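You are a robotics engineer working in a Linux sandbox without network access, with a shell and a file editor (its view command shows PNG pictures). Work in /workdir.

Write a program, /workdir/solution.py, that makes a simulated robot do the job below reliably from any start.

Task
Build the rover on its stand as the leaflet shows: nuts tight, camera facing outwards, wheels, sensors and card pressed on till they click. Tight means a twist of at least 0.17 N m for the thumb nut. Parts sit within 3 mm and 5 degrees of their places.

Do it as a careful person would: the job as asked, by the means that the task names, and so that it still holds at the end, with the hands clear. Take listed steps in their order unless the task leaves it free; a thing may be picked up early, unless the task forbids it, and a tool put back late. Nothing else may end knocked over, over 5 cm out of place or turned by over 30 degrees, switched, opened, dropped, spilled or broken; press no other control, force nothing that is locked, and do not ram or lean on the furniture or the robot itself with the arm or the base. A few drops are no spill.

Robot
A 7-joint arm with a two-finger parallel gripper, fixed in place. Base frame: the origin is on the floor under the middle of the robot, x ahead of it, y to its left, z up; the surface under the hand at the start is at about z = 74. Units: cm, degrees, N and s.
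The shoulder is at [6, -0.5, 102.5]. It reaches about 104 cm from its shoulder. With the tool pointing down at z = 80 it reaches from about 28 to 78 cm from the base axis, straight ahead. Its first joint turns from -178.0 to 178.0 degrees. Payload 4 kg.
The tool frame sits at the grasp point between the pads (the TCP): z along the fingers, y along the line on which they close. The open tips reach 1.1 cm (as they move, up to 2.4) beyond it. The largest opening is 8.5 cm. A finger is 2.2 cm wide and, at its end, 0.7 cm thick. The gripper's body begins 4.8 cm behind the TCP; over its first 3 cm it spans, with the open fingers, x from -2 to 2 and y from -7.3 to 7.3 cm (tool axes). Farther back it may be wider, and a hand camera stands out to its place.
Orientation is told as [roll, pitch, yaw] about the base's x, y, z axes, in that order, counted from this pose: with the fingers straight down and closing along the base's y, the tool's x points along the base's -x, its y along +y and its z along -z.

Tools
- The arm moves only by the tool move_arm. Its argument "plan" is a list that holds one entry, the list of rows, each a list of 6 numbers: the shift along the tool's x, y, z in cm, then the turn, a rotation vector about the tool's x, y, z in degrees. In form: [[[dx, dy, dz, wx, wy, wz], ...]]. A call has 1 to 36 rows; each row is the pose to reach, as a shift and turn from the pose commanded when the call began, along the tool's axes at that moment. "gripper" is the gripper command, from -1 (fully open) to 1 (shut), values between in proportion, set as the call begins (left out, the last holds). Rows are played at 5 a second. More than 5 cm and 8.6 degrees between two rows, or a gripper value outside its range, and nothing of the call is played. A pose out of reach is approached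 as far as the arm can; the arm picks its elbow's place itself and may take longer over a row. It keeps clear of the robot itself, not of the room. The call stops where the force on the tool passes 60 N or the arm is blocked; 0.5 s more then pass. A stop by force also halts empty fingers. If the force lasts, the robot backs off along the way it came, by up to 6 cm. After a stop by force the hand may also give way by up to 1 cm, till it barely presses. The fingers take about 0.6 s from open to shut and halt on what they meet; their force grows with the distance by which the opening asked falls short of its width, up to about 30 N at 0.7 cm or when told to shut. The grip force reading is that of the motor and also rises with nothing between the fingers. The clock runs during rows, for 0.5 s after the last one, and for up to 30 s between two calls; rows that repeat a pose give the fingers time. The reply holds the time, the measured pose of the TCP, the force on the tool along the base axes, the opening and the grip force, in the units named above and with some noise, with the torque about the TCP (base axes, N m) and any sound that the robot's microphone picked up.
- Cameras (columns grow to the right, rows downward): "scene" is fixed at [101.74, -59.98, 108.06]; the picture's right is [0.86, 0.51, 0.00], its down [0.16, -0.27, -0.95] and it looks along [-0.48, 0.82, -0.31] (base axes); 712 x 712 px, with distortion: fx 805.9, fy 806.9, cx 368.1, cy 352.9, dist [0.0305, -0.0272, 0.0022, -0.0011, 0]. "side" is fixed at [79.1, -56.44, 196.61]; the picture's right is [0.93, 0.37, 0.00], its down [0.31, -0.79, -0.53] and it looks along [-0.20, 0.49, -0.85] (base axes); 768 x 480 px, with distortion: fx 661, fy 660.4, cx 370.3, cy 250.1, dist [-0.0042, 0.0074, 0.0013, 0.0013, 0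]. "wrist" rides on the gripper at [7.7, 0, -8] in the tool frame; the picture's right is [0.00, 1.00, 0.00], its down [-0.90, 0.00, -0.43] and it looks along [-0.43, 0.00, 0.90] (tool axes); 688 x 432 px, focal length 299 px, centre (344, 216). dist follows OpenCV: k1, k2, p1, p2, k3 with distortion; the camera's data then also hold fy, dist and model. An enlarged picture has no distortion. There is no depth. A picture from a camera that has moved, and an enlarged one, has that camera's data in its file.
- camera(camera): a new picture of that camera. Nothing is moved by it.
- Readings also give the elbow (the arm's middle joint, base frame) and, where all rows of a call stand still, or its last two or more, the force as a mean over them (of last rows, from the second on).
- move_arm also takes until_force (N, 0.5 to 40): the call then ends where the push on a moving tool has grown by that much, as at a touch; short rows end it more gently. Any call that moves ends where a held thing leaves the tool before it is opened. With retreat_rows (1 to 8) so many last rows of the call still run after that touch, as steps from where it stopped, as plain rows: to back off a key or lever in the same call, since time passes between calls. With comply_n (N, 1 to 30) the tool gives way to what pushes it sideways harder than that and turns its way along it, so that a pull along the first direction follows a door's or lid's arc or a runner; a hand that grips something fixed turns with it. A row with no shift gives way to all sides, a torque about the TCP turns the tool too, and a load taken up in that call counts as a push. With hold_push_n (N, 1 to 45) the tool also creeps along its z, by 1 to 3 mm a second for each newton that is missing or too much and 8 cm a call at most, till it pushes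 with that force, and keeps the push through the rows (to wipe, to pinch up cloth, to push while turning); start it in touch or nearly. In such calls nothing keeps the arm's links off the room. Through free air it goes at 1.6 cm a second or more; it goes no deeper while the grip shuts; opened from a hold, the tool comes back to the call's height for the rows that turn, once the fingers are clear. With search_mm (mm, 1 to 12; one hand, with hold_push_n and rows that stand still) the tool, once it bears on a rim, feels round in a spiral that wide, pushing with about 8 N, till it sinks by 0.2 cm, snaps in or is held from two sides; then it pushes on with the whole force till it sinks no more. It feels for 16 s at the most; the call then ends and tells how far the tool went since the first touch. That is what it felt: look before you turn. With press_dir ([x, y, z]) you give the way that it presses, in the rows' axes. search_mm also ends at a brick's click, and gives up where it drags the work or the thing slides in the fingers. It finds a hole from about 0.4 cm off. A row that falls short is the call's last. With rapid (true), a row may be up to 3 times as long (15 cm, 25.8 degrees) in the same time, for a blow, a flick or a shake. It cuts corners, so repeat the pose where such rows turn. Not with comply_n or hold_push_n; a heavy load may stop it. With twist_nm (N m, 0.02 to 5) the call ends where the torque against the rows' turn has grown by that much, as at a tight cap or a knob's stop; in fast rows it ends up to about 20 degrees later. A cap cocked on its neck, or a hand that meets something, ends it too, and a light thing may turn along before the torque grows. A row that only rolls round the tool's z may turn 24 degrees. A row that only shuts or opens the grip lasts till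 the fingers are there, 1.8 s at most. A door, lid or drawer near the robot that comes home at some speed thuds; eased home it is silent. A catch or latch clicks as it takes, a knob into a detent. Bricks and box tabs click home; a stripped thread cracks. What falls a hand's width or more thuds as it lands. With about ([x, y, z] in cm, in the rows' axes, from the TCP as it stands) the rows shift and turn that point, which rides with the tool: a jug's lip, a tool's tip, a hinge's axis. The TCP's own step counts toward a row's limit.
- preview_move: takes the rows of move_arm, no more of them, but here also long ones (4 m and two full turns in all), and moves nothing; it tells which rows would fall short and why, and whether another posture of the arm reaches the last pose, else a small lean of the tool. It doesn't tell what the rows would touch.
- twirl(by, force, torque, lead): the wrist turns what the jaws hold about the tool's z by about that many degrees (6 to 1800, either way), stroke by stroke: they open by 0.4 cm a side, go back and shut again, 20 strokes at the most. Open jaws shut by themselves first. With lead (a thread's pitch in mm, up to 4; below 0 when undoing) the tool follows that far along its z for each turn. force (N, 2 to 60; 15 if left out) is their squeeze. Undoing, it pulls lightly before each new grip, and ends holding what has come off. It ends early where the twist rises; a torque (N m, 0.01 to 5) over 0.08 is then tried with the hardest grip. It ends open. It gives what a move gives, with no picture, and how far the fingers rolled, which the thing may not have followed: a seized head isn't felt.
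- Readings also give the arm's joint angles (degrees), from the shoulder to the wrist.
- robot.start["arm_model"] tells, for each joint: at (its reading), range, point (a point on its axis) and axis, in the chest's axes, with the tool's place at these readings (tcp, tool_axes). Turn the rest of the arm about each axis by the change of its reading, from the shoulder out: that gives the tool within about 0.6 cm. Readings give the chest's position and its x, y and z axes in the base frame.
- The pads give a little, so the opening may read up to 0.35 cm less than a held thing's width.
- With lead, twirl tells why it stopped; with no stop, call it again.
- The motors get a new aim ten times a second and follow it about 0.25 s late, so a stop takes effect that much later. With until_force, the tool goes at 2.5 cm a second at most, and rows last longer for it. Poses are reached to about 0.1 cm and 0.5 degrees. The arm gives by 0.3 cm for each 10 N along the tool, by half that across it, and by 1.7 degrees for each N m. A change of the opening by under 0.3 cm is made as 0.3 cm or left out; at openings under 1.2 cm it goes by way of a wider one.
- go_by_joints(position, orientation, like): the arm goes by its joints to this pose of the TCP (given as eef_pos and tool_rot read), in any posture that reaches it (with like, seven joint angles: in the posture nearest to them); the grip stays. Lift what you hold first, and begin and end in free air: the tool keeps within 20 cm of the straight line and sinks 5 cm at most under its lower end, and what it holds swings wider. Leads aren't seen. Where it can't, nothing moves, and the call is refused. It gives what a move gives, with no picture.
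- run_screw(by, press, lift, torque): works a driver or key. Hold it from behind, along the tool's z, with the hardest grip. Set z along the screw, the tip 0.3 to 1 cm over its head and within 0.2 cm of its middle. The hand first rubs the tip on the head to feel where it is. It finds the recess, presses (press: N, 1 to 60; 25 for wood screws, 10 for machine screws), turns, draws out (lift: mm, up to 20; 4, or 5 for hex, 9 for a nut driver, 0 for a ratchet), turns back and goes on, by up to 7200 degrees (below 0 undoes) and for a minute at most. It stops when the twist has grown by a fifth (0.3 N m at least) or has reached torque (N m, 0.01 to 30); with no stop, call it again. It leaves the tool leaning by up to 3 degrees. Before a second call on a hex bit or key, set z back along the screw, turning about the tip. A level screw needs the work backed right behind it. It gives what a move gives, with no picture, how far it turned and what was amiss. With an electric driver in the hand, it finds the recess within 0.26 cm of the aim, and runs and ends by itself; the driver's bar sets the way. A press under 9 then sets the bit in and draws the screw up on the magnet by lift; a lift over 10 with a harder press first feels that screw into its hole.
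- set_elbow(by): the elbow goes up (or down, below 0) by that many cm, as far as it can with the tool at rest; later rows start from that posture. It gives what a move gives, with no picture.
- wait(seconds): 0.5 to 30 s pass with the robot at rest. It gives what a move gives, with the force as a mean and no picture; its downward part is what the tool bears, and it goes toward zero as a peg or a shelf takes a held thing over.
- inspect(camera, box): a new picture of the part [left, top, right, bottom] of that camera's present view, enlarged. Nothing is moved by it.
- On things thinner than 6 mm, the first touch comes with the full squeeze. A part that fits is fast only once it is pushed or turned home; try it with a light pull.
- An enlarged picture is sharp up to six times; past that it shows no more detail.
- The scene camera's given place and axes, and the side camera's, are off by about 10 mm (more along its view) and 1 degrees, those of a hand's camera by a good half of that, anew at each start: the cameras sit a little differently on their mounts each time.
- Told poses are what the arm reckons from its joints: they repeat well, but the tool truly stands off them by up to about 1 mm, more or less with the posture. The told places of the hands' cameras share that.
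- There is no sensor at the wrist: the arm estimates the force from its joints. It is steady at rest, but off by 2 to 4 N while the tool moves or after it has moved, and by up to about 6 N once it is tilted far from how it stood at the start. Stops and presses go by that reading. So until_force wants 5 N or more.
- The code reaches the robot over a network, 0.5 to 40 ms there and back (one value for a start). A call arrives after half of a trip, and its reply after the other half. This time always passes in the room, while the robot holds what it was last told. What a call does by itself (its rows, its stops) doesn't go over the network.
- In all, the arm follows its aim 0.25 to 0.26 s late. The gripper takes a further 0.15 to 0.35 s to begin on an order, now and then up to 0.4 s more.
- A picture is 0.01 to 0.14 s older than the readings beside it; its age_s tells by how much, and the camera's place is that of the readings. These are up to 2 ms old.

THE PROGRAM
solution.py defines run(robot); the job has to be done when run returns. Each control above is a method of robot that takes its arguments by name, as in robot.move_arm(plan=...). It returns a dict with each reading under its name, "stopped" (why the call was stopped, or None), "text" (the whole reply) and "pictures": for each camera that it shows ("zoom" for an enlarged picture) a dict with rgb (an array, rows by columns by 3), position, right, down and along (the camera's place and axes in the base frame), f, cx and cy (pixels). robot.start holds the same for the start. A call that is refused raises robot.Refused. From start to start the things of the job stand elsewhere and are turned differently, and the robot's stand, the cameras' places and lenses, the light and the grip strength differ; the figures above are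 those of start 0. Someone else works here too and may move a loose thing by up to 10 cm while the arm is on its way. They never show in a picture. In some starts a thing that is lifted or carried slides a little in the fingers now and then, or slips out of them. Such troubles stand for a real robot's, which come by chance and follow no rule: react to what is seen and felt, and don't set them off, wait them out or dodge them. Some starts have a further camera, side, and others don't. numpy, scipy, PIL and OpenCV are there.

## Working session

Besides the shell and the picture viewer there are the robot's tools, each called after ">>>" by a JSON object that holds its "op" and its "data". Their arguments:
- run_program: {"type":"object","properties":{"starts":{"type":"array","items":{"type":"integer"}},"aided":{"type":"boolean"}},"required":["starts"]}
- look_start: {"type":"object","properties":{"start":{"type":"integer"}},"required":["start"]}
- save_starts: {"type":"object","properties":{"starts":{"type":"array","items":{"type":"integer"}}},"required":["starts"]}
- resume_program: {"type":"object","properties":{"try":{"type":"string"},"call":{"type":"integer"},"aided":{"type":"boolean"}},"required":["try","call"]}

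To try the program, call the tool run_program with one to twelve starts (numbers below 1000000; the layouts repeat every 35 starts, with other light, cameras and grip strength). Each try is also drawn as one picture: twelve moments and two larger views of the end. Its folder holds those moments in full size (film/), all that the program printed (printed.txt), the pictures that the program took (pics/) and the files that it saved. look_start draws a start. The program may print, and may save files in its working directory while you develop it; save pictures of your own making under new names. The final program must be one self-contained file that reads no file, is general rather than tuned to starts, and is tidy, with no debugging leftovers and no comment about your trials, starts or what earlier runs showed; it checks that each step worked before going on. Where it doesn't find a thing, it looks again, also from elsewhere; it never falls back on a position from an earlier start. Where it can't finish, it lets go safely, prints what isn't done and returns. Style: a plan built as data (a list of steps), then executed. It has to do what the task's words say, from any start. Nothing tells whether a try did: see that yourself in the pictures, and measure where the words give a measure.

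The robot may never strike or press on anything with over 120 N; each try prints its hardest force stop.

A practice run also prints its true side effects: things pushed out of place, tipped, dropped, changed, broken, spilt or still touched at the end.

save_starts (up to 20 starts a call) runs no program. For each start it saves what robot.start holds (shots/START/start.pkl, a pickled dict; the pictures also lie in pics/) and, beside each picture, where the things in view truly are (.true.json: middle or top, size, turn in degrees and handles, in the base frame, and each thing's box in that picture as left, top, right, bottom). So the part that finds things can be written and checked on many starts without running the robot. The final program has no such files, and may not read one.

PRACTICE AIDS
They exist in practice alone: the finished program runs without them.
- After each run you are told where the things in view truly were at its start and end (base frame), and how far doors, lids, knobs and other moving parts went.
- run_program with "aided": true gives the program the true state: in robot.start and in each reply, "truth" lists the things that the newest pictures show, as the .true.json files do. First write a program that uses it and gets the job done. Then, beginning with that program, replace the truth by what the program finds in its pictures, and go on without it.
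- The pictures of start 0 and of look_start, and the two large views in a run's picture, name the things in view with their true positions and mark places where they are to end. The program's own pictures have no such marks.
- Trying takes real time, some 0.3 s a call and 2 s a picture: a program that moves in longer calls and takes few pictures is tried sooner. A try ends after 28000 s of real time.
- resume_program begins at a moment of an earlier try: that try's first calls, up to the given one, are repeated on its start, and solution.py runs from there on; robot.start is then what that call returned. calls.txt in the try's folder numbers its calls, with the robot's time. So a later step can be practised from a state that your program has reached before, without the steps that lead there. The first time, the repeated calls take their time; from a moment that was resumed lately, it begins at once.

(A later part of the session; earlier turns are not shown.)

```bash
cd /workdir && cat src/60_hand.py
```

```text
# ---------------------------------------------------------------- taking things up and putting them down

STEEPEST = 62  # the most that the tool leans


class Handler(Bench):
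    """Chooses grips, takes things up, and puts them down for another grip."""

    def __init__(self, arm):
        super().__init__(arm)
        self.width = 0.0  # the opening with which the held thing was taken
        self.mishaps = []  # poses of the tool in which a grip has failed

    def strain(self, tool, width, cloud, steepest=STEEPEST):
        """How awkward it is to grip or let go with the tool there; infinite if it can't be done."""
        lean, hand = angle_between(tool[:3, 2], -Z), hand_shape(round(width + 0.8, 1))
        if lean > steepest or lowest(hand_shape(round(width, 1)), tool) < self.level + 0.06:
            return np.inf
        slack = min(self.arm.slack(tool), self.arm.slack(shift(z=5) @ tool))
        headroom = gap(WRIST, tool, cloud, 4) - 0.5 if slack > 0 else 0
        room = min(gap(hand, shift(z=z) @ tool, cloud, 1) for z in (0, 1.2, 3)) if headroom > 0 else 0
        if room < 0.05:
            return np.inf
        failures = sum(np.less(apart(tool, mishap), (1.5, 20)).all() for mishap in self.mishaps)
        return ((lean / 30) ** 2 + 0.3 * (self.arm.polar(tool)[3] / 180) ** 2 + max(0, 3 - slack) / 2
                + 0.4 / room + 2 / headroom + 10 * failures)

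    def strains(self, kind, poses, cloud, steepest=STEEPEST):
        """The strain for each pose (rows) and each of the kind's grips (columns)."""
        offsets = cloud - carry(poses[0], kind.shape.middle)
        near = cloud[np.linalg.norm(offsets[:, :2], axis=1) < kind.shape.radius + 9 + 3 * offsets[:, 2]]
        return np.array([[self.strain(pose @ grip.tool, grip.width, near, steepest) + grip.strain
                          for grip in kind.grips] for pose in poses])

    def least_strain(self, thing, *left_out):
        return self.strains(thing.kind, thing.kind.alike(thing.pose), self.cloud(thing, *left_out)).min()

    def free_spot(self, thing):
        """A place on the table within easy reach and far from everything but the thing."""
        ahead = heading(self.table.middle - self.arm.shoulder)
        spots = np.array([self.arm.from_polar(radius, ahead + aside, self.level)[:3, 3]
                          for radius in range(40, 68, 3) for aside in range(-60, 61, 3)])
        cloud = thinned(self.cloud(thing), 3000)
        room = np.minimum([np.linalg.norm(cloud - spot, axis=1).min() for spot in spots],
                          -self.table.distance(spots * (1, 1, 0)))
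        way = np.linalg.norm(spots - thing.middle, axis=1)
        return spots[np.argmax(np.minimum(room, thing.shape.radius + 7) - 0.03 * way)]

    def resting_poses(self, thing):
        spot = self.free_spot(thing)
        return [shift(*spot) @ yaw @ thing.kind.resting(up) for up in thing.kind.ups for yaw in spins(8)]

    def route(self, thing, at_goal):
        """The grip to take, and the pose to put the thing down in if no one grip takes it to its goal.

        at_goal holds the strain of each grip there. The thing's pose becomes that of its like for which the grip is meant.
        """
        kind, cloud = thing.kind, self.cloud(thing)
        here = self.strains(kind, kind.alike(thing.pose), cloud)
        onward, stops = at_goal[None], [None]
        if (here + at_goal).min() > 12:
            stops += self.resting_poses(thing)
            strains = np.array([self.strains(kind, kind.alike(stop), cloud).min(0) for stop in stops[1:]])
            for _ in range(3):
                further = (strains[:, None] + onward).min((1, 2))
                onward = np.vstack([at_goal, strains + further[:, None] + 8])
        total = here[:, None] + onward
        if np.isinf(total.min()):
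            raise Trouble(f"no grip takes the {kind.name} to its goal")
        like, stop, grip = np.unravel_index(total.argmin(), total.shape)
        thing.pose = kind.alike(thing.pose)[like]
        return kind.grips[grip], stops[stop]

    def review(self, view):
        """Brings the loose things that the picture shows up to date; those that are gone are looked for in it."""
        for thing in [thing for thing in self.others() if not thing.fitted and thing.kind is not LEAFLET]:
            points = thinned(thing.cloud, 60)
            hidden = [shape.hides(*(carry(inverse(pose), at) for at in (points, view.camera[:3, 3])))
                      for shape, pose in view.screens + [(other.shape, other.pose) for other in self.others(thing)]]
            if shown(view, thing) - np.any(hidden, 0).mean() > 0.75:
                thing.pose, score = refitted([view], thing, unusual=None)
                if score < 0.2:
                    self.things.remove(thing)
        self.add_from([view], KINDS, any_way_up=True)

    def seek(self, spot):
        """Looks for missing parts round the spot, and then all over the table."""
        for distance, twist in ((20, 0), (14, 90), (14, -90)):
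            if self.missing():
                self.travel(self.viewpoint(spot, distance, twist))
                self.arm.grip(FULL_OPENING)
                self.review(self.look())
        for offset in (0, 12):
            if self.missing():
                self.add_from(self.fan(offset), KINDS, any_way_up=True)

    def pick(self, thing, grip, views):
        arm, tool = self.arm, thing.pose @ grip.tool
        above = shift(z=thing.cloud[:, 2].max() + 1.4 - lowest(hand_shape(grip.width), tool))
        self.travel(above @ tool)
        arm.grip(grip.width + 0.8)
        view = self.look(thing.cloud, 1.2, [thing])
        pose = refitted(views + [view], thing)[0]
        if likeness([view], Thing(thing.kind, pose)) < 0.2 or apart(pose, thing.pose)[0] > 1:
            raise Trouble(f"the {thing.kind.name} is not where it was")
        thing.pose, tool = pose, pose @ grip.tool
        arm.line(shift(z=-0.7) @ above @ tool, 1)
        if not arm.line(tool, 0.35, until_force=6):
            self.mishaps.append(tool)
            raise Trouble(f"the fingers met something on their way to the {thing.kind.name}")
        arm.trim(tool, 0.1)
        self.in_hand = inverse(arm.pose) @ thing.pose
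        self.in_hand[1, 3] = inverse(grip.tool)[1, 3]
        arm.grip(grip.width - 1.1)
        if not -0.5 < arm.opening - grip.width < 0.25:
            self.mishaps.append(tool)
            arm.grip(grip.width + 0.8)
            raise Trouble(f"the fingers did not close on the {thing.kind.name}")
        self.held, self.width = thing, arm.opening
        self.move(shift(z=1.8) @ arm.aim, 0.6)

    def is_holding(self):
        return self.held is not None and self.arm.opening > self.width - 0.45

    def move(self, goal, pace, **options):
        if not self.arm.line(goal, pace, **options):
            raise Trouble(f"the arm did not arrive: {self.arm.reply['stopped']}")

    def check_grasp(self):
        """Measures how the held thing sits in the fingers; tells whether it could be made out."""
        if not self.is_holding():
            raise Trouble(f"the {self.held.kind.name} slipped out")
        thing = Thing(self.held.kind, self.in_hand)
        view = copy.copy(self.look(carry(self.arm.pose, thing.cloud), 0.8))
        view.tool, view.screens = np.eye(4), [(view.screens[0][0], np.eye(4))]
        pose, score = refitted([view], thing, (0.3, 0.1, 0.002, 0.1, 0.1, 1), (1, 0.1, 1, 1, 10, 3))
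        if score > 0.25:
            self.in_hand = pose
        return score > 0.25

    def let_go(self):
        self.held.pose, self.held = self.arm.pose @ self.in_hand, None
        self.arm.grip(self.width + 0.9)

    def lift_off(self, thing):
        """Lifts the open fingers clear of the thing."""
        rise = thing.cloud[:, 2].max() + 2 - lowest(hand_shape(round(self.arm.opening, 1)), self.arm.aim)
        self.move(shift(z=rise) @ self.arm.aim, 0.7)

    def put_down(self, poses):
        """Sets the held thing down in the handiest of the resting poses."""
        thing, cloud, back = self.held, self.cloud(), inverse(self.in_hand)
        pose = min((like for pose in poses for like in thing.kind.alike(pose)),
                   key=lambda pose: (self.strain(shift(z=0.5) @ pose @ back, self.width, cloud), (pose @ back)[2, 2]))
        self.travel(shift(z=2) @ pose @ back)
        doubt = 0.05 if self.check_grasp() else 1
        self.move(shift(z=0.4 + doubt) @ pose @ inverse(self.in_hand), 0.5)
        self.arm.line(shift(z=-doubt) @ pose @ inverse(self.in_hand), 0.15, until_force=5)
        self.let_go()
        self.lift_off(thing)

    def take(self, thing, at_goal):
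        """Looks at the thing and takes it up; tells whether it is now held in a grip that suits its goal."""
        self.travel(self.viewpoint(thing.middle, 8 + thing.shape.radius))
        self.arm.grip(FULL_OPENING)
        self.review(self.look())
        if thing not in self.things:
            self.seek(thing.middle)
            return False
        view = self.look(thing.cloud, 1.2, [thing])
        thing.pose = refitted([view], thing)[0]
        if np.isinf(self.least_strain(thing)):
            self.set_aside(self.hindrance(thing))
            return False
        grip, stop = self.route(thing, at_goal)
        self.pick(thing, grip, [view])
        if stop is not None:
            self.put_down([stop])
        return stop is None

    def hindrance(self, thing):
        """The nearest loose part that can be taken away from beside the thing."""
        for other in sorted(self.others(thing), key=lambda other: other.distance(thing.cloud).min())[:3]:
            if other.kind.grips and not other.fitted and other.distance(thing.cloud).min() < 4:
                if np.isfinite(self.least_strain(other)):
                    return other
        raise Trouble(f"the {thing.kind.name} can't be gripped where it lies")

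    def set_aside(self, thing):
        """Takes the thing to a free place."""
        stops = self.resting_poses(thing)[:8]
        if self.take(thing, self.strains(thing.kind, stops, self.cloud(thing)).min(0)):
            self.put_down(stops)

    def empty_hand(self):
        """Sets down what the hand still holds; a thing that has left it is forgotten."""
        if self.is_holding():
            self.put_down(self.resting_poses(self.held))
        elif self.held:
            self.things.remove(self.held)
            self.let_go()
```

```bash
cd /workdir && cat src/70_steps.py; cat dev/tail_a.py dev/tail_log.py dev/build.sh dev/ed.py
```

```text
# ---------------------------------------------------------------- fitting the parts

NUT_STROKE = 90  # a wider one would take the fingers against the camera's socket
NUT_TORQUE = 0.33  # N m: well over the 0.17 asked for, as the wrist's reading is rough
NUT_PITCH = 1  # mm


@dataclass
class Step:
    title: str
    action: str  # the method of Fitter that takes the part home
    kind: Kind
    base: Kind  # the part in whose frame the seats are told
    seats: list  # poses that are all right
    stroke: float  # how far before its seat the part enters
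    way: tuple = (0, 0, -1)  # the direction in which it goes home, in the base's frame
    steepest: float = STEEPEST


class Fitter(Handler):
    """Carries out the steps of the plan."""

    def seats(self, step):
        return [self.all(step.base)[0].pose @ seat for seat in step.seats]

    def in_the_way(self, thing):
        """Whether the loose part lies where the rover would hinder the hand from taking it."""
        rover = Thing(ROVER, self.all(STAND)[0].pose)
        distance = rover.distance(thing.cloud * (1, 1, 0) + (self.level + 4) * Z).min()
        if thing.fitted or thing.kind is CHASSIS or not thing.kind.grips or distance > 10:
            return False
        now, then = (self.strains(thing.kind, thing.kind.alike(thing.pose), cloud).min()
                     for cloud in (rover.cloud[:0], rover.cloud))
        return distance < 1 or then > now + 1.5

    def make_room(self):
        for _ in range(20):
            things = [thing for thing in self.things if self.in_the_way(thing)]
            if not things:
                return
            self.set_aside(min(things, key=self.least_strain))

    def fetch(self, step):
        """Takes up a loose part for the step, the nearest to the stand first, in a grip with which it can be fitted."""
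        stand = self.all(STAND)[0]
        for _ in range(6):
            loose = [thing for thing in self.all(step.kind) if not thing.fitted]
            if not loose:
                raise Trouble(f"no {step.kind.name} was found")
            thing = min(loose, key=lambda thing: stand.distance(thing.middle[None] * (1, 1, 0) + self.level * Z)[0])
            if self.take(thing, self.strains(step.kind, self.seats(step), self.cloud(thing), step.steepest).min(0)):
                return
        raise Trouble(f"the {step.kind.name} could not be taken up")

    def line_up(self, step):
        """Brings the held part to just before its seat; gives the tool's pose with the part home, and the way there."""
        arm, base, cloud = self.arm, self.all(step.base)[0], self.cloud()
        strains = [self.strain(seat @ inverse(self.in_hand), self.width - 0.1, cloud) for seat in self.seats(step)]
        if np.isinf(min(strains)):
            raise Trouble(f"the {step.kind.name} sits badly in the fingers")
        seat, way = step.seats[int(np.argmin(strains))], base.pose[:3, :3] @ unit(step.way)
        self.travel(shift(*-way * (step.stroke + 1.4)) @ base.pose @ seat @ inverse(self.in_hand))
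        if not self.check_grasp():
            raise Trouble(f"the {step.kind.name} can't be made out in the fingers")
        view = self.look(base.cloud, 0.5, [base])
        seen, score = refitted([view], base, (0.1, 0.1, 0.03, 0.02, 0.02, 0.3), None)
        if score < 0.2 or apart(seen, base.pose)[0] > 0.35:
            seen = base.pose
        home = seen @ seat @ inverse(self.in_hand)
        before = shift(*-way * (step.stroke + 0.25)) @ home
        self.move(before, 0.4, until_force=6)
        arm.trim(before, 0.04, way)
        return home, way

    def shortfall(self, home, way):
        return (home[:3, 3] - self.arm.pose[:3, 3]) @ way

    def enter(self, home, way, depth):
        """Moves the part on till it touches; if that is more than depth before home, it feels for the opening."""
        arm = self.arm
        arm.line(shift(*way * 0.1) @ home, 0.15, until_force=6)
        if self.shortfall(home, way) > depth and self.is_holding():
            arm.follow([arm.aim] * 2, hold_push_n=9, search_mm=2.5, press_dir=(way @ home[:3, :3]).tolist())
            arm.line(shift(*way * 1.5) @ arm.aim, 0.15, until_force=6)
        return self.shortfall(home, way) < depth and self.is_holding()

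    def lay(self, step, home, way):
        return self.enter(home, way, 0.25)

    def press(self, step, home, way):
        arm, clicks = self.arm, self.arm.clicks
        if self.enter(home, way, step.stroke - 0.35):
            for force in (28, 38):
                arm.line(shift(*way * force / 10) @ arm.aim, force / 190, until_force=force)
                if arm.clicks > clicks:
                    break
        return arm.clicks > clicks

    def screw(self, step, home, way):
        """Starts the nut on its thread, spins it down in quick strokes and tightens it."""
        arm, seat, half = self.arm, home @ self.in_hand, NUT_STROKE // 2
        if not self.enter(home, way, step.stroke - 0.05):
            return False
        on_thread = shift(z=self.shortfall(home, way) - 0.08) @ seat
        angles = [*range(0, half, 7), *range(half, -half, -7)]
        arm.follow([on_thread @ turn(Z * angle) @ inverse(self.in_hand) for angle in angles], twist_nm=0.4)
        self.let_go()
        start = min((seat @ turn(Z * half) @ grip.tool for grip in NUT.grips if grip.tool[2, 2] < -0.999),
                    key=lambda tool: apart(tool, home)[1])
        self.move(start, 1)
        arm.trim(start, 0.05)
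        rolls = np.linspace(-NUT_STROKE, NUT_STROKE, 9).clip(0)
        for sense, opening in itertools.islice(itertools.cycle([(1, self.width - 0.8), (-1, self.width + 0.8)]), 42):
            if not arm.follow([arm.aim @ turn(Z * sense * roll) for roll in rolls], opening, twist_nm=0.4):
                break
        arm.grip(self.width + 0.9)
        for _ in range(30):
            self.move(start, 1)
            if arm.call("twirl", by=NUT_STROKE, force=20, torque=NUT_TORQUE, lead=NUT_PITCH)["stopped"]:
                break
        if "torque" not in str(arm.reply["stopped"]):
            raise Trouble("the nut does not get tight")
        return True

    def mount(self, step):
        thing = self.held
        for _ in range(4):
            home, way = self.line_up(step)
            if getattr(self, step.action)(step, home, way):
                break
            self.move(shift(*-way * (step.stroke + 1.4 - self.shortfall(home, way))) @ self.arm.aim, 0.4)
        else:
            raise Trouble(f"the {step.kind.name} does not go home")
        if self.held:
            self.let_go()
        self.lift_off(thing)
        self.verify(step, thing)

    def verify(self, step, thing):
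        """Looks whether the part sits in its seat; in doubt, from other sides too."""
        seat = min(self.seats(step), key=lambda seat: apart(seat, thing.pose)[1])
        thing.pose, views = seat, []
        self.move(shift(z=0.6 * thing.shape.radius) @ self.arm.aim, 2, settle=1)
        for twist in (None, 60, -60):
            if twist is not None:
                self.travel(self.viewpoint(thing.middle, 6 + thing.shape.radius, twist))
            views.append(self.look(thing.cloud, 1, [thing]))
            pose, score = refitted(views, thing)
            distance, angle = apart(*(at @ shift(*thing.shape.middle) for at in (pose, seat)))
            if score > 0.2 and distance < 0.3 and angle < 5:
                thing.pose, thing.fitted = pose, True
                return
        thing.pose = pose
        raise Trouble(f"the {step.kind.name} does not sit in its place")

    def persist(self, title, work, *arguments):
        """Tries the work a few times, each time with an empty hand and after looking for what has gone missing."""
        for _ in range(5):
            try:
                spot = self.arm.pose[:3, 3] * (1, 1, 0) + self.level * Z
                self.empty_hand()
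                self.seek(spot)
                return work(*arguments)
            except Trouble as trouble:
                print(f"{title}: {trouble}")
        raise Trouble("it failed again and again")

    def do(self, step):
        self.fetch(step)
        self.mount(step)


CORNERS = list(itertools.product(BOTH, BOTH))
PLAN = [
    Step("chassis on the stand's pins", "lay", CHASSIS, STAND, CHASSIS.alike(shift(z=2.98)), 0.65),
    Step("battery in its bay", "lay", BATTERY, CHASSIS, BATTERY.alike(shift(z=0.4) @ turn(Z * 90)), 1.2),
    *(Step("motor in its pocket", "lay", MOTOR, CHASSIS,
           [shift(end * POST_X, side * 4.1, 0.4) @ turn(Z * side * 90)], 1.3, (0, 0.12 * side, -1))
      for end, side in CORNERS),
    *(Step("clamp over its post", "lay", CLAMP, CHASSIS,
           CLAMP.alike(shift(end * POST_X, 0, 2.2) @ turn(Z * 90)), 3.8) for end in BOTH),
    *(Step("spacer over its post", "lay", SPACER, CHASSIS,
           SPACER.alike(shift(end * POST_X, 0, 3.4)), 3.0) for end in BOTH),
    Step("deck over the posts", "lay", DECK, CHASSIS, [shift(z=5.2) @ spin for spin in spins(2)], 1.2),
    *(Step("thumb nut tight on its post", "screw", NUT, DECK,
           [shift(end * POST_X, 0, 0.4) @ spin for spin in spins(2)], 0.8, steepest=5) for end in BOTH),
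    Step("camera in its socket, facing outwards", "press", CAMERA, DECK, [shift(CAMERA_X, 0, 0.45)], 1.15),
    Step("card in its slot", "press", CARD, DECK,
         CARD.alike(shift(0, SLOT_Y, 2.5) @ turn(Z * 90) @ turn(Y * 90) @ shift(z=-0.54)), 0.9),
    Step("lidar in its socket", "press", LIDAR, DECK, LIDAR.alike(shift(z=0.52)), 1.1),
    *(Step("wheel on its shaft", "press", WHEEL, CHASSIS,
           WHEEL.alike(shift(end * POST_X, side * 5.5, 1.5) @ turn(X * side * -90)), 1.1, (0, -side, 0))
      for end, side in CORNERS),
]
def run(robot):
    global BENCH
    t=time.time()
    if 'STATE' in globals(): b=BENCH=load_state(robot,STATE); arm=b.arm
    else: arm=Arm(robot); b=BENCH=Fitter(arm)
    try:
        if FROM<-1:
            b.survey(); save_state(b,-1)
            print(' ',step_between(TOLD_MOUNT,arm.mount),round(b.level,3),' '.join(f'{t.kind.name[:3]}{t.score:.2f}' for t in b.things))
        if FROM<0: b.persist('room',b.make_room); save_state(b,0)
        for i,step in list(enumerate(PLAN))[max(0,FROM):TO]:
            print(' ==',i,step.title,arm.reply['clock']); b.persist(step.title,b.do,step); save_state(b,i+1)
        print('ALL DONE',round(time.time()-t))
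    except Trouble as e: print('FAILED',e)
    except Exception: print(traceback.format_exc())
    dump(b)

# ======== development only
import pickle, time, traceback
PICS=[]
def _overlay(view,items,col=(0,255,0)):
    im=view.rgb[...,::-1].copy()
    for shape,pose in items:
        e=view.edges_of(shape,pose,1500)
        if not len(e): continue
        for p in view.outline(e,pose)[0]: cv2.circle(im,(int(p[0]*16),int(p[1]*16)),8,col,-1,cv2.LINE_AA,4)
    return im
_look=Arm.look
def _look2(self,*a,**k):
    v=_look(self,*a,**k); v.index=len(PICS)
    PICS.append(dict(png=cv2.imencode('.png',v.rgb)[1],f=v.focal,centre=v.centre,tool=v.tool,mount=v.mount,cast=v.cast,opening=self.opening,clock=self.reply['clock']))
    return v
Arm.look=_look2
np.set_printoptions(precision=3,suppress=True,linewidth=200,legacy='1.25')
FITS=[]
_refitted=refitted
def refitted(views,thing,usual=LYING,unusual=FREE):
    pose,score=_refitted(views,thing,usual,unusual)
    who=traceback.extract_stack()[-2].name
    FITS.append(dict(who=who,pics=[v.index for v in views],kind=thing.kind.name,before=thing.pose.copy(),after=pose,score=score,things=[(t.kind.name,t.pose.copy()) for t in BENCH.things if t is not thing]))
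    if who!='review' or score<0.25:
        print(f'  [{len(FITS)-1}] {who} {thing.kind.name} p{views[-1].index} {score:.2f}',step_between(thing.pose@shift(*thing.shape.middle),pose@shift(*thing.shape.middle)).round(2))
        cv2.imwrite(f'fit{len(FITS)-1:03d}.jpg',_overlay(views[-1],[(thing.shape,pose)]))
    return pose,score
CALLS=open('moves.txt','w')
_call=Arm.call
def _call2(self,control,aim=None,**a):
    r=_call(self,control,aim,**a)
    who=[f.name for f in traceback.extract_stack()[:-1] if f.name not in('follow','line','move')][-1]
    r={k:v for k,v in r.items() if not k.startswith("stopped ")}
    print(r['clock'],who,control,{k:(len(v[0]) if k=='plan' else np.round(v,2).tolist()) for k,v in a.items()},'err',step_between(self.aim if aim is None else aim,self.pose).round(2),'F',r['contact_force'],'w',r['grip_width'],r['finger_force'],'j',np.round(r['joint angles']).astype(int).tolist(),
          {k:v for k,v in r.items() if v and k not in ('text','clock','eef_pos','tool_rot','contact_force','ft_torque','grip_width','finger_force','joint angles','elbow','chest position','chest axes','pictures','mean force',"joints allow a turn about the tool's z of",'truth')},file=CALLS,flush=True)
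    return r
Arm.call=_call2
def dump(b):
    pickle.dump(dict(pics=PICS,fits=FITS,things=[(t.kind.name,t.pose,t.fitted) for t in b.things],level=b.level,table=b.table.corners,mount=b.arm.mount,cast=b.arm.cast,bias=b.arm.bias),open('log.pkl','wb'))
STATES={}
def save_state(b,name):
    a=b.arm
    STATES[name]=dict(clock=a.reply['clock'],arm={k:copy.deepcopy(v) for k,v in vars(a).items() if k not in('robot','reply','whole_picture')},pic={k:a.whole_picture[k] for k in('f','cx','cy')},size=a.whole_picture['rgb'].shape,
        things=[(t.kind.name,t.pose.copy(),t.fitted) for t in b.things],held=b.things.index(b.held) if b.held else None,table=b.table.corners[:4,:2],
        bench={k:copy.deepcopy(v) for k,v in vars(b).items() if k not in('arm','things','held','table')})
    pickle.dump(STATES,open('states.pkl','wb'))
def load_state(robot,S):
    a=Arm.__new__(Arm); vars(a).update(S['arm']); a.robot,a.reply=robot,robot.start; a.whole_picture=dict(S['pic'],rgb=np.zeros(S['size'],np.uint8))
    b=Fitter(a); vars(b).update(S['bench']); K={k.name:k for k in KINDS+[LEAFLET]}
    b.things=[Thing(K[n],p,f) for n,p,f in S['things']]; b.held=None if S['held'] is None else b.things[S['held']]; b.table=Shape(500).prism(S['table'],-500,500,TABLE)
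    return b
def extra(r):
    return [l[:100] for l in r['text'].split('\n') if not l.startswith(('clock','eef','tool_','contact_','ft_','grip_','finger_','joint','elbow','chest','mean'))]
def _wrap(name):
    f=getattr(Fitter,name)
    def g(self,step,home,way):
        c=self.arm.clicks; r=f(self,step,home,way)
        print('   ',name,r,'short',round(self.shortfall(home,way),2),'clicks',self.arm.clicks-c,'t',self.arm.reply['clock'],'lean',round(angle_between(home[:3,2],-Z)))
        return r
    setattr(Fitter,name,g)
for _n in ('lay','press','screw'): _wrap(_n)
import builtins
LOG=open('log.txt','w')
def print(*a,file=None,**k):
    builtins.print(*a,file=file or LOG,flush=True)
    if file is None and not str(a[0]).startswith(' '): builtins.print(*[str(x)[-400:] for x in a])
#!/bin/bash
cd /workdir; cat src/*.py "$@" > solution.py; python -m py_compile solution.py && wc -l solution.py
def edit(path,*pairs):
    s=open(path).read()
    for old,new in pairs:
        if isinstance(old,tuple):
            a=s.index(old[0]); b=s.index(old[1],a) if old[1] else len(s); s=s[:a]+new+s[b:]
        else:
            assert s.count(old)==1,(path,old,s.count(old)); s=s.replace(old,new)
    open(path,'w').write(s)
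```

```bash
cd /workdir && cat src/30_vision.py src/35_search.py; cat dev/lib.py dev/mv.sh dev/state.py dev/why.py dev/fm.py dev/pm.py; ls runs; free -m; df -h . /tmp
```

```text
# ---------------------------------------------------------------- fitting models to pictures

TOLD_MOUNT = np.array([[0, -0.90256, -0.43056, 7.7], [1, 0, 0, 0], [0, -0.43056, 0.90256, -8], [0, 0, 0, 1]])


class View:
    """A picture of the hand camera, the tool's pose for it and the camera's mount on the tool."""

    def __init__(self, picture, mount, cast=None):
        self.rgb = picture["rgb"]
        self.focal, self.centre = picture["f"], np.array([picture["cx"], picture["cy"]]) - 0.5
        self.size = np.array(self.rgb.shape[1::-1])
        told = shift(*picture["position"])
        told[:3, :3] = Rotation.from_matrix(np.c_[picture["right"], picture["down"], picture["along"]]).as_matrix()
        self.tool, self.mount = told @ inverse(TOLD_MOUNT), mount
        self.screens = []  # (shape, pose) of what may stand in the way of the sight
        tones = np.log(self.smoothed() + 30)
        vivid = 1.7 * tones - 0.7 * tones.mean(2, keepdims=True)
        self.slopes = [cv2.Sobel(vivid, cv2.CV_32F, dx, 1 - dx, scale=1 / 8) for dx in (1, 0)]
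        self.grain = max(0.004, float(np.median(np.linalg.norm(self.slopes[0][::4, ::4], axis=2))))
        self.cast = cast or self.table_hue()

    def smoothed(self):
        return cv2.GaussianBlur(self.rgb.astype(np.float32), (0, 0), 0.8)

    def hues(self):
        """Warmth, greenness and brightness of each pixel."""
        red, green, blue = cv2.split(np.log(self.smoothed() + 8))
        return red - blue, green - (red + blue) / 2, np.maximum(np.maximum(red, green), blue)

    def table_hue(self):
        """Warmth and greenness of the table, the warmest large bright surface; all colours are judged by it."""
        warm, green, bright = self.hues()
        lit = (bright > np.percentile(bright, 90) - 0.5) & (self.rgb.max(2) < 250)
        counts, warmths = np.histogram(warm[lit], np.arange(-0.3, 0.7, 0.02))
        beige = lit & (abs(warm - warmths[:-1][counts >= 0.3 * counts.max()].max()) < 0.06)
        return (float(np.median(warm[beige])), float(np.median(green[beige]))) if beige.any() else (0.2, 0.04)

    def colours(self):
        """For each of the kit's colours, the pixels that may have it."""
        warm, green, bright = self.hues()
        warm, green, bright = warm - self.cast[0], green - self.cast[1], bright - np.percentile(bright, 80)
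        grey = (warm > -0.4) & (warm < -0.06) & (abs(green + 0.03) < 0.07)
        dark = (bright < -0.95) & (abs(warm + 0.1) < 0.6) & (green < 0.12) | grey & (bright < -0.3)
        return np.stack([
            warm < -0.38,
            (green < -0.13) & (warm > 0.1),
            (warm > 0.5) & (green > -0.1) & (green < 0.17 * warm),
            (warm > 0.15) & (green > 0.1) & (green > 0.19 * warm) & (green < 0.8 * warm),
            (green > 0.1) & (green > warm + 0.1),
            dark,
            grey & (bright > -0.85),
            grey | dark,
            (warm > 0.1) & (warm < 0.65) & (abs(green) < 0.2 * warm) & (bright > -0.9),
            (abs(warm) < 0.075) & (abs(green) < 0.04) & (bright > -0.85),
        ])

    def ridges(self):
        """For eight directions across an edge, how clearly each pixel lies on such an edge, from 0 to 255."""
        by_x, by_y = self.slopes
        xx, xy, yy = (by_x * by_x).sum(2), (by_x * by_y).sum(2), (by_y * by_y).sum(2)
        angles = np.arange(8, dtype=np.float32) * np.float32(np.pi / 8)
        steep = [np.sqrt(abs(xx * c * c + 2 * xy * c * s + yy * s * s)) for c, s in zip(np.cos(angles), np.sin(angles))]
        clears = (np.maximum(steep[k] - 1.5 * steep[k - 4] - self.grain, 0) for k in range(8))
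        return np.stack([(255 * clear / (clear + 4 * self.grain + 0.016)).astype(np.uint8) for clear in clears])

    @functools.lru_cache(maxsize=3)
    def widened_ridges(self, radius):
        square = np.ones((2 * radius + 1,) * 2, np.uint8)
        return np.stack([cv2.blur(cv2.dilate(ridge, square), (radius | 1,) * 2) for ridge in self.ridges])

    @property
    def camera(self):
        return self.tool @ self.mount

    def pixels(self, seen):
        """Pixels of points that are told in the camera's frame."""
        return self.centre + self.focal * seen[..., :2] / np.maximum(seen[..., 2:], 0.5)

    def project(self, points):
        return self.pixels(carry(inverse(self.camera), points))

    def on_level(self, pixels, height):
        """Where the rays of the pixels meet a level plane."""
        flat = (np.asarray(pixels, float) - self.centre) / self.focal
        rays = np.concatenate([flat, np.ones_like(flat[..., :1])], -1) @ self.camera[:3, :3].T
        return self.camera[:3, 3] + rays * (height - self.camera[2, 3]) / np.minimum(rays[..., 2:], -0.05)

    def holds(self, pixels, border=2):
        return ((pixels > border) & (pixels < self.size - 1 - border)).all(-1)

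    def sees(self, shape, pose, points):
        """Which of the shape's own points are in the picture and not hidden."""
        eye, placed = self.camera[:3, 3], carry(pose, points)
        seen = self.holds(self.project(placed))
        seen[seen] = ~shape.hides(points[seen], carry(inverse(pose), eye))
        for screen, screen_pose in self.screens:
            back = inverse(screen_pose)
            seen[seen] = ~screen.hides(carry(back, placed[seen]), carry(back, eye), margin=0.04)
        return seen

    def edges_of(self, shape, pose, most=700):
        edges = shape.edges
        sight = unit(carry(inverse(pose), self.camera[:3, 3]) - edges[:, :3])
        first, second = (edges[:, 6:9] * sight).sum(1), (edges[:, 9:12] * sight).sum(1)
        edges = thinned(edges[np.where(edges[:, 12] > 0, first * second < 0, np.maximum(first, second) > 0.1)], most)
        return edges[self.sees(shape, pose, edges[:, :3])]

    def faces_of(self, shape, pose, most=300):
        faces = shape.faces
        sight = unit(carry(inverse(pose), self.camera[:3, 3]) - faces[:, :3])
        faces = thinned(faces[(faces[:, 3:6] * sight).sum(1) > 0.35], most)
        return faces[self.sees(shape, pose, faces[:, :3] + 0.05 * faces[:, 3:6])]

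    def outline(self, edges, pose):
        """Pixels of edge samples and the picture's directions across them."""
        pixels = self.project(carry(pose, edges[:, :3]))
        along = unit(self.project(carry(pose, edges[:, :3] + 0.01 * edges[:, 3:6])) - pixels)
        return pixels, along[:, ::-1] * (1, -1)


def thinned(rows, most):
    return rows if len(rows) <= most else rows[np.linspace(0, len(rows) - 1, most).astype(int)]


def sampled(image, pixels):
    grid = pixels.astype(np.float32)
    return cv2.remap(image, grid[..., 0], grid[..., 1], cv2.INTER_LINEAR, borderMode=cv2.BORDER_REPLICATE)


class EdgeMatch:
    """For each visible edge sample of a posed shape, the picture's edges within reach of it."""

    def __init__(self, view, shape, pose, reach):
        self.view, self.edges = view, view.edges_of(shape, pose)
        if not len(self.edges):
            self.edges = shape.edges[:1] * np.r_[np.ones(13), 0]
        self.scale = view.focal / max(3.0, carry(inverse(view.camera) @ pose, shape.middle)[2])
        self.origins, self.across = view.outline(self.edges, pose)
        span = int(np.clip(reach * self.scale, 3, 40)) + 1
        steps = np.arange(-span, span + 1)
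        line = self.origins[:, None] + steps[:, None] * self.across[:, None]
        aside = 1.3 * (self.across[:, ::-1] * (1, -1))[:, None]
        by_x, by_y = (sum(sampled(slope, line + k * aside) for k in (-1, 0, 1)) / 3 for slope in view.slopes)
        cos, sin = self.across[:, :1, None], self.across[:, 1:, None]
        steep = np.linalg.norm(by_x * cos + by_y * sin, axis=2)
        askew = np.linalg.norm(by_x * sin - by_y * cos, axis=2)[:, 1:-1]
        before, here, after = steep[:, :-2], steep[:, 1:-1], steep[:, 2:]
        clear = np.maximum(here - 1.5 * askew - view.grain, 0) * ((here >= before) & (here > after))
        places = steps[1:-1] + np.clip((after - before) / (2 * (2 * here - before - after) + 1e-9), -0.5, 0.5)
        best = np.argsort(-clear, axis=1)[:, :3]
        clear = np.take_along_axis(clear, best, 1)
        self.places = np.take_along_axis(places, best, 1)
        self.strengths = clear / (clear + 2 * view.grain + 0.008)

    def offsets(self, in_camera):
        """How far the samples have moved across their edges, for a pose told in the camera's frame."""
        return ((self.view.pixels(carry(in_camera, self.edges[:, :3])) - self.origins) * self.across).sum(1)

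    def gaps(self, offsets, tolerance):
        """The way to each sample's likeliest edge, in pixels, and the trust in it."""
        gaps = self.places - offsets[:, None]
        trust = self.strengths * np.exp(-0.5 * (gaps / max(0.9, tolerance * self.scale)) ** 2)
        pick = np.arange(len(gaps)), trust.argmax(1)
        return gaps[pick], trust[pick] * self.edges[:, 13]


def adjust(matches, in_cameras, values, spreads, tolerances):
    """Robust least squares over values, expected near zero; in_cameras(values) gives each match's pose."""
    def offsets(at):
        return [match.offsets(pose) for match, pose in zip(matches, in_cameras(at))]

    prior = np.diag(1 / np.square(spreads))
    base = np.concatenate(offsets(values))
    rates = np.stack([(np.concatenate(offsets(values + step)) - base) / 1e-3
                      for step in 1e-3 * np.eye(len(values))], 1)
    for tolerance in tolerances:
        gaps, trust = np.concatenate([match.gaps(now, tolerance) for match, now in zip(matches, offsets(values))], 1)
        weighted = rates.T * trust * 0.1
        values = values + np.linalg.solve(weighted @ rates + prior, weighted @ gaps - prior @ values)
    return values


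LYING = (3, 3, 0.003, 0.02, 0.02, 30)  # spreads of a pose's six values
FREE = (3, 3, 3, 30, 30, 30)


def fit(views, shape, pose, spreads=LYING, reaches=(0.4, 0.2, 0.08)):
    """The pose near the given one whose edges agree best with the pictures."""
    centred, back = pose @ shift(*shape.middle), shift(*-shape.middle)
    cameras = [inverse(view.camera) for view in views]
    step = np.zeros(6)
    for reach in reaches:
        matches = [EdgeMatch(view, shape, nudged(centred, step) @ back, reach) for view in views]
        step = adjust(matches, lambda at: [camera @ nudged(centred, at) @ back for camera in cameras],
                      step, spreads, reach * np.array([0.6, 0.6, 0.45, 0.35, 0.25, 0.25]))
    return nudged(centred, step) @ back


def edge_score(view, shape, pose, tolerance=0.04):
    """From 0 to 1: how much of the shape's visible outline the picture shows."""
    match = EdgeMatch(view, shape, pose, 2 * tolerance)
    trust = match.gaps(np.zeros(len(match.edges)), tolerance)[1]
    return float(trust.sum() / (match.edges[:, 13].sum() + 3))


# ---------------------------------------------------------------- finding things

def looked_up(maps, which, pixels):
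    columns, rows = np.moveaxis(np.rint(pixels).astype(int), -1, 0)
    return maps[which, rows.clip(0, maps.shape[1] - 1), columns.clip(0, maps.shape[2] - 1)]


def colour_score(view, shape, pose):
    """From 0 to 1: how far the shape's visible faces have their colours in the picture."""
    faces = view.faces_of(shape, pose)
    colours = faces[:, 6].astype(int)
    weights = np.bincount(colours)[colours] ** -0.5
    return float(weights @ looked_up(view.colours, colours, view.project(carry(pose, faces[:, :3]))) / (weights.sum() + 0.1))


def shown(view, thing):
    """The share of the thing that lies within the picture."""
    return float(view.holds(view.project(carry(thing.pose, thinned(thing.shape.cloud, 100)))).mean())


def likeness(views, thing):
    """From 0 to 1: how much the pictures look like the thing."""
    shares = np.array([shown(view, thing) for view in views]) ** 2
    scores = [edge_score(view, thing.shape, thing.pose) * colour_score(view, thing.shape, thing.pose) if share else 0
              for view, share in zip(views, shares)]
    return float(shares @ scores / (shares.sum() + 0.01))


def refitted(views, thing, usual=LYING, unusual=FREE):
    """The thing as the pictures show it; it is given the unusual freedom only if that fits clearly better."""
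    tries = [Thing(thing.kind, fit(views, thing.shape, thing.pose, usual, (0.6, 0.3, 0.15, 0.07)))]
    tries += [Thing(thing.kind, fit(views, thing.shape, tries[0].pose, unusual, (reach, 0.3, 0.15, 0.07)))
              for reach in (0.3, 0.7) if unusual]
    scores = [likeness(views, guess) for guess in tries]
    best = int(np.argmax(np.array(scores) - 0.08 * (np.arange(len(tries)) > 0)))
    pose = tries[best].pose
    if len(thing.kind.symmetries) > 4:
        pose = pose @ turn(Z * -step_between(np.eye(4), inverse(thing.pose) @ pose)[5])
    return pose, scores[best]


def coarse_mask(view, mask, level, known, allowed):
    """The mask at a quarter of its size, where it shows neither known things nor forbidden places; and its pixels."""
    mask = cv2.resize(mask.astype(np.float32), None, fx=0.25, fy=0.25, interpolation=cv2.INTER_AREA)
    pixels = 4 * np.indices(mask.shape[::-1]).T + 1.5
    for shape, pose in [(thing.shape, thing.pose) for thing in known] + view.screens:
        for piece in shape.pieces:
            corners = np.rint(view.project(carry(pose, piece)) / 4 - 0.4).astype(np.int32)
            cv2.fillConvexPoly(mask, cv2.convexHull(corners), 0)
    return mask * allowed(view.on_level(pixels.reshape(-1, 2), level)).reshape(mask.shape), pixels


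def largest_patch(mask):
    """The border of the mask's largest solid patch."""
    mask = cv2.morphologyEx((mask > 0.5).astype(np.uint8), cv2.MORPH_OPEN, np.ones((5, 5)))
    borders = cv2.findContours(mask, cv2.RETR_EXTERNAL, cv2.CHAIN_APPROX_NONE)[0]
    return max(borders, key=cv2.contourArea)[:, 0] if borders else np.zeros((0, 2), int)


def table_in(views, level):
    """A tall box over the table top, if that shows."""
    rim = np.vstack([view.on_level(largest_patch(view.colours[TABLE]), level) for view in views])
    if not len(rim):
        return None
    return Shape(500).prism(cv2.boxPoints(cv2.minAreaRect(rim[:, :2].astype(np.float32))), -500, 500, TABLE)


def find_leaflet(view, level, allowed):
    """The leaflet, if it shows: the largest patch that covers the table, with its straight foot in front."""
    mask, pixels = coarse_mask(view, ~view.colours[TABLE], level, [], allowed)
    columns, rows = largest_patch(mask).T
    if not len(rows):
        return []
    border, feet = view.on_level(pixels[rows, columns], level), []
    for yaw in heading(border.mean(0)) + np.arange(-50, 50):
        frame = shift(*border.mean(0)) @ turn(Z * yaw)
        back, aside, _ = carry(inverse(frame), border).T
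        feet += [(aside[abs(back - depth) < 0.7], frame @ shift(depth)) for depth in back[back < 0][::3]]
    aside, frame = max(feet, key=lambda foot: len(foot[0]))
    guesses = [Thing(LEAFLET, fit([view], LEAFLET.shape, frame @ shift(y=np.median(aside) + y), LYING, (2, 1, 0.5)))
               for y in (-6, -3, 0, 3, 6)]
    best = max(guesses, key=lambda guess: likeness([view], guess))
    best.score = likeness([view], best)
    return [best] if likeness([view], best) > 0.15 else []


def seeds(view, kind, level, known, allowed):
    """Places over the level where the picture has much of the kind's colour, with how much."""
    height = level + 1.3 * min(kind.shape.middle[2], 2)
    scale = view.focal / norm(view.on_level(view.size / 2, height) - view.camera[:3, 3]) / 4
    mask, pixels = coarse_mask(view, view.colours[kind.colour], level, known, allowed)
    radius = kind.shape.radius * scale
    mask, around = (cv2.GaussianBlur(mask, (0, 0), k * radius, borderType=cv2.BORDER_CONSTANT) for k in (0.25, 1.5))
    mask *= 1 - 0.6 * around
    for _ in range(12):
        _, most, _, pixel = cv2.minMaxLoc(mask)
        if most > 0.2:
            cv2.circle(mask, pixel, int(0.9 * radius) + 1, 0, -1)
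            yield most, view, view.on_level(pixels[pixel[::-1]], height)


def rough_scores(view, edges, faces, pose, width, pixels_of):
    """How well a shape's samples suit the picture to within so many pixels, at each place that pixels_of gives."""
    across = view.outline(edges, pose)[1]
    ways = np.rint(np.arctan2(across[:, 1], across[:, 0]) * 8 / np.pi).astype(int) % 8
    by_edges = looked_up(view.widened_ridges(round(width)), ways, pixels_of(carry(pose, edges[:, :3])))
    by_colour = looked_up(view.colours, faces[:, 6].astype(int), pixels_of(carry(pose, faces[:, :3])))
    return by_edges @ edges[:, 13] / (255 * edges[:, 13].sum()) * by_colour.mean(1)


def matches_near(view, kind, up, spot, level, most=3):
    """The likeliest resting poses round a spot, by trying a grid of places and turns."""
    shape, pitch = kind.shape, kind.shape.radius / 9
    grid = np.c_[np.mgrid[-6:7, -6:7].reshape(2, -1).T * pitch, np.zeros(169)]
    width = 0.6 * pitch * view.focal / norm(spot - view.camera[:3, 3])
    repeats = sum(np.allclose(symmetry[:3, :3] @ up, up) for symmetry in kind.symmetries)
    found = []
    for yaw in range(0, 360 // repeats, 15 if repeats > 4 else 10):
        pose = shift(*spot[:2], level) @ turn(Z * yaw) @ kind.resting(up)
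        edges, faces = view.edges_of(shape, pose, 160), view.faces_of(shape, pose, 90)
        if len(edges) >= 10 and len(faces) >= 3:
            scores = rough_scores(view, edges, faces, pose, width, lambda points: view.project(points + grid[:, None]))
            found.append((scores.max(), yaw, shift(*grid[scores.argmax()]) @ pose))
    chosen = []
    for score, yaw, pose in sorted(found, key=lambda entry: -entry[0]):
        if score > 0.2 and all(abs(wrapped((yaw - other) * repeats)) > 25 * repeats for other, _ in chosen):
            chosen.append((yaw, pose))
    reaches = np.geomspace(1.5 * pitch, max(0.15, 0.2 * pitch), 3)
    return [Thing(kind, fit([view], shape, pose, LYING, reaches)) for _, pose in chosen[:most]]


def clashes(thing, others):
    """Whether the thing would share its room with one of the others."""
    points = carry(thing.pose, thinned(thing.shape.cloud, 150))
    return any(norm(thing.middle - other.middle) < thing.shape.radius + other.shape.radius
               and np.mean([other.distance(points - Z * drop) < 0.15 for drop in (0, 0.5, 1, 2)], 1).max() > 0.25
               for other in others)


def search(views, kind, count, level, known, allowed, ups, least):
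    """Up to count things of a kind, at allowed places and apart from the known things; the likeliest first."""
    spots = sorted((seed for view in views for seed in seeds(view, kind, level, known, allowed)), key=lambda seed: -seed[0])
    scored, found = [], []
    for _, view, spot in spots[:14 + 6 * count]:
        for thing in (thing for up in ups for thing in matches_near(view, kind, up, spot, level)):
            if likeness([view], thing) > 0.7 * least and allowed(thing.middle[None])[0]:
                others = [other for other in views if other is view or shown(other, thing) > 0.7]
                scores = [likeness([other], Thing(kind, fit([other], kind.shape, thing.pose))) for other in others]
                scored.append((np.mean(scores) * max(shown(other, thing) for other in others) ** 0.3, thing))
    for score, thing in sorted(scored, key=lambda entry: -entry[0]):
        if score > least and len(found) < count and not clashes(thing, known + found):
            thing.score = score
            found.append(thing)
    return found



def glimpses(view, kind, height, known):
    """Rough poses at about that height, any way up, in which the picture may show a new thing; with their scores."""
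    shape, eye, middle = kind.shape, view.camera[:3, 3], view.on_level(view.size / 2, height)
    explained = np.zeros(view.rgb.shape[:2], np.uint8)
    for thing in known:
        columns, rows = np.rint(view.outline(view.edges_of(thing.shape, thing.pose, 3000), thing.pose)[0]).astype(int).T
        explained[rows, columns] = 1
    view = copy.copy(view)
    view.screens, view.ridges = [], view.ridges * (1 - cv2.dilate(explained, np.ones((5, 5))))
    pitch = shape.radius / 8 * view.focal / norm(middle - eye)
    spots = np.mgrid[:view.size[0]:pitch, :view.size[1]:pitch].reshape(2, -1).T
    promise = np.stack([cv2.blur(np.float32(mask), (round(9 * pitch),) * 2)
                        for mask in (view.colours[kind.colour], view.ridges.max(0) > 100)])
    promise = looked_up(promise, 0, spots).clip(0, 0.3) * looked_up(promise, 1, spots)
    offsets = spots[np.argsort(-promise)[:min(600, np.count_nonzero(promise > 0.003))]] - view.size / 2
    for aspect in kind.aspects if len(offsets) else ():
        facing = turn(swing(aspect, eye - middle)) @ shift(*-shape.middle)
        poses = [shift(*middle) @ turn(unit(eye - middle) * angle) @ facing for angle in range(0, 360, 12)]
        edges, faces = view.edges_of(shape, poses[0], 110), view.faces_of(shape, poses[0], 50)
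        scores = np.array([rough_scores(view, edges, faces, pose, 0.7 * pitch,
                                        lambda points: view.project(points) + offsets[:, None]) for pose in poses])
        for best in np.argsort(-scores.max(1))[:3]:
            place = view.on_level(view.size / 2 + offsets[scores[best].argmax()], height)
            yield scores[best].max(), shift(*eye) @ turn(swing(middle - eye, place - eye)) @ shift(*-eye) @ poses[best]


def rests(thing, level, known):
    """Whether the thing lies on the table or on known things, without sinking into them."""
    clearance = min([thing.cloud[:, 2].min() - level] + [other.distance(thing.cloud).min() for other in known]
                    + [thing.distance(np.vstack([other.cloud, other.middle])).min()
                       for other in known if other.kind is thing.kind])
    return -0.3 < clearance < 0.5


def find_tumbled(views, kind, level, known, least=0.3):
    """A thing of the kind that may lean on others or lie on them, if the pictures show one."""
    screened = [copy.copy(view) for view in views]
    for view in screened:
        view.screens = view.screens + [(thing.shape, thing.pose) for thing in known if shown(view, thing)]
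    found = []
    for view in views:
        rough = [glimpse for height in (1.5, 5.5, 9.5) for glimpse in glimpses(view, kind, level + height, known)]
        reaches = np.geomspace(0.25 * kind.shape.radius, 0.12, 4)
        guesses = [Thing(kind, fit([view], kind.shape, pose, FREE, reaches))
                   for _, pose in sorted(rough, key=lambda glimpse: -glimpse[0])[:60]]
        for guess in sorted(guesses, key=lambda guess: -likeness([view], guess))[:8]:
            others = [other for other in screened if shown(other, guess) > 0.5] or [view]
            ray = unit(guess.middle - view.camera[:3, 3])
            tries = [Thing(kind, fit(others, kind.shape, shift(*ray * depth) @ guess.pose, FREE, (0.6, 0.3, 0.2, 0.1)))
                     for depth in (-1.5, 0, 1.5)]
            found += [(likeness(others, thing), thing) for thing in tries if rests(thing, level, known)]
        found.sort(key=lambda entry: -entry[0])
        if found and found[0][0] > least + 0.15:
            break
    return [thing for score, thing in found[:1] if score > least]
import glob,sys,pickle,json,time
sys.path.insert(0,'/workdir/dev')
for _f in sorted(glob.glob('/workdir/src/*.py')):
    exec(compile(open(_f).read(),_f,'exec'),globals())
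from mont import mont
np.set_printoptions(precision=3,suppress=True,linewidth=160)
def overlay(view,items,k=1.0,col=(0,255,0)):
    im=cv2.resize(view.rgb[...,::-1],None,fx=k,fy=k,interpolation=cv2.INTER_CUBIC)
    for shape,pose in items:
        e=view.edges_of(shape,pose,3000)
        if not len(e): continue
        px,n=view.outline(e,pose); px=(px+.5)*k-.5
        for p in px: cv2.circle(im,(int(p[0]*16),int(p[1]*16)),10,col,-1,cv2.LINE_AA,4)
    return im
def ortho(view,pose,z,xr,yr,k=50):
    xs=np.arange(xr[0],xr[1],1/k); ys=np.arange(yr[1],yr[0],-1/k)
    P=np.stack([*np.meshgrid(xs,ys),np.full((len(ys),len(xs)),z)],-1)
    px=view.project(carry(pose,P)).astype(np.float32)
    im=cv2.remap(view.rgb[...,::-1].copy(),px[...,0],px[...,1],cv2.INTER_CUBIC); o=im.copy()
    for x in range(int(np.ceil(xr[0])),int(xr[1])+1):
        u=int(round((x-xr[0])*k)); cv2.line(o,(u,0),(u,len(ys)),(0,255,0),1); cv2.putText(o,str(x),(u+2,len(ys)-3),0,.4,(0,0,255)); cv2.putText(im,str(x),(u+2,len(ys)-3),0,.4,(0,0,255))
    for y in range(int(np.ceil(yr[0])),int(yr[1])+1):
        u=int(round((yr[1]-y)*k)); cv2.line(o,(0,u),(len(xs),u),(0,255,0),1); cv2.putText(o,str(y),(2,u-2),0,.4,(0,0,255)); cv2.putText(im,str(y),(2,u-2),0,.4,(0,0,255))
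    return cv2.addWeighted(im,.75,o,.25,0)
def truth_poses(n,when=None):
    """name -> list of poses from the truth of layout n"""
    t=json.load(open(f'/workdir/shots/{n%35}/pics/000_wrist.true.json'))['things']; out={}
    for th in t:
        nm={'rover chassis':'chassis','gear motor':'motor','battery pack':'battery','motor clamp':'clamp','deck spacer':'spacer','rover deck':'deck','rover wheel':'wheel','thumb nut':'nut'}[th['name']]
        out.setdefault(nm,[]).append(shift(*th['centre'][:2],74)@turn(Z*th['yaw']))
    return out
def painted(v):
    cols={TABLE:(90,140,90),DARK:(40,40,40),WOOD:(60,110,160),PALE:(255,255,255),BLUE:(255,0,0),RED:(0,0,255),ORANGE:(0,128,255),YELLOW:(0,255,255),GREEN:(0,255,0)}
    im=np.zeros_like(v.rgb); im[:]=(200,0,200)
    for c,b in cols.items(): im[v.colours[c]>0]=b
    return im
def load(run):
    return pickle.load(open(glob.glob(f'/workdir/runs/{run}/log.pkl')[-1],'rb'))
def view_of(p,mount=None):
    cam=p['tool']@TOLD_MOUNT
    v=View(dict(rgb=cv2.imdecode(p['png'],1),f=p['f'],cx=p['centre'][0]+.5,cy=p['centre'][1]+.5,position=cam[:3,3],right=cam[:3,0],down=cam[:3,1],along=cam[:3,2]),p['mount'] if mount is None else mount,p['cast'])
    v.screens.append((hand_shape(round(p['opening'],1),False),v.tool)); return v
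KIND={k.name:k for k in KINDS}
class FakeRobot:
    start=pickle.load(open('/workdir/shots/0/start.pkl','rb'))
def bench_of(L,things=None):
    b=Fitter(Arm(FakeRobot)); b.level=L['level']; b.table=Shape(500).prism(L['table'][:4,:2],-500,500,TABLE); b.arm.mount=L['mount']; b.arm.cast=L['cast']
    KIND['leaflet']=LEAFLET
    b.things=[Thing(KIND[t[0]],*t[1:]) for t in (things or L['things'])]; return b
#!/bin/bash
# mv.sh RUN FROM TO  (clock range)
awk -v a=$2 -v b=$3 '$1>=a && $1<=b' /workdir/runs/$1/moves.txt | sed "s/move_arm //; s/  */ /g; s/'//g; s/ {}\$//; s/the force on the tool changed by as much as was asked; the commanded pose now lies on the rows line, as far along as the tool got/FORCE/" | if [ -z "$4" ]; then sed 's/ j \[[^]]*\]//'; else cat; fi | cut -c1-330
# usage: state.py RUN NAME  -> writes /tmp/state_tail.py and tells the call number
import sys,pickle,base64,glob
d=sorted(glob.glob(f'/workdir/runs/{sys.argv[1]}'))[-1]; S=pickle.load(open(d+'/states.pkl','rb')); k=sys.argv[2]; S=S[int(k) if k.lstrip('-').isdigit() else k]
open('/tmp/state_tail.py','w').write('import base64\nSTATE=pickle.loads(base64.b64decode(%r))\n'%base64.b64encode(pickle.dumps(S)))
print(S['clock']); print(''.join(l[:90].rstrip()+'\n' for l in open(d+'/calls.txt') if f"{S['clock']:.1f}" in l[:30]))
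from lib import *
L=load(sys.argv[1]); ims=[]
for i in sys.argv[2:]:
    f=L['fits'][int(i)]; p=L['pics'][f['pics'][-1]]; v=view_of(p); k=KIND[f['kind']]
    if f['who']=='check_grasp': v.tool=np.eye(4); v.screens=[(v.screens[0][0],np.eye(4))]
    else: v.screens+=[(KIND[n].shape,q) for n,q in f['things'] if n in KIND and shown(v,Thing(KIND[n],q))]
    print(i,f['who'],f['kind'],edge_score(v,k.shape,f['after']),colour_score(v,k.shape,f['after']))
    ims+=[overlay(v,[(k.shape,f['after'])]),painted(v)]
mont(ims,2 if len(ims)<=4 else 4,'/tmp/a.png',1 if len(ims)<=4 else .6)
import sys,glob; sys.path.insert(0,'/workdir/dev')
from mont import mont
d=sorted(glob.glob(f'/workdir/runs/{sys.argv[1]}'))[-1]; ids=sys.argv[2:]
cols=2 if len(ids)<=4 else 3 if len(ids)<=9 else 4
mont([f'{d}/fit{int(i):03d}.jpg' for i in ids],cols,'/tmp/a.png',{2:1,3:.8,4:.62}[cols],labels=ids)
from lib import *
L=load(sys.argv[1]); ids=[int(i) for i in sys.argv[2:]]
cols=2 if len(ids)<=4 else 3 if len(ids)<=9 else 4
mont([cv2.imdecode(L['pics'][i]['png'],1)[...,::-1] for i in ids],cols,'/tmp/a.png',{2:1.25,3:.8,4:.62}[cols],labels=[f"{i} t={L['pics'][i]['clock']}" for i in ids])
003_start6
004_start6
005_start0
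006_start0
007_start35
007_start36
007_start37
007_start38
008_start38
008_start39
008_start52
009_start38
010_start38
011_start38
012_start38
013_start38
014_start38
015_start38
016_start38
017_start38
018_start38
019_start38
020_start38
021_start35
021_start36
021_start37
021_start39
021_start40
021_start41
022_start42
022_start43
022_start44
022_start45
022_start46
022_start47
022_start70
022_start72
022_start74
022_start75
022_start87
022_start99
025_start46
               total        used        free      shared  buff/cache   available
Mem:            3984         327        3629          13         252        3657
Swap:              0           0           0
Filesystem      Size  Used Avail Use% Mounted on
/dev/vda        252G  3.6G   78G   5% /
/dev/vda        252G  3.6G   78G   5% /
```

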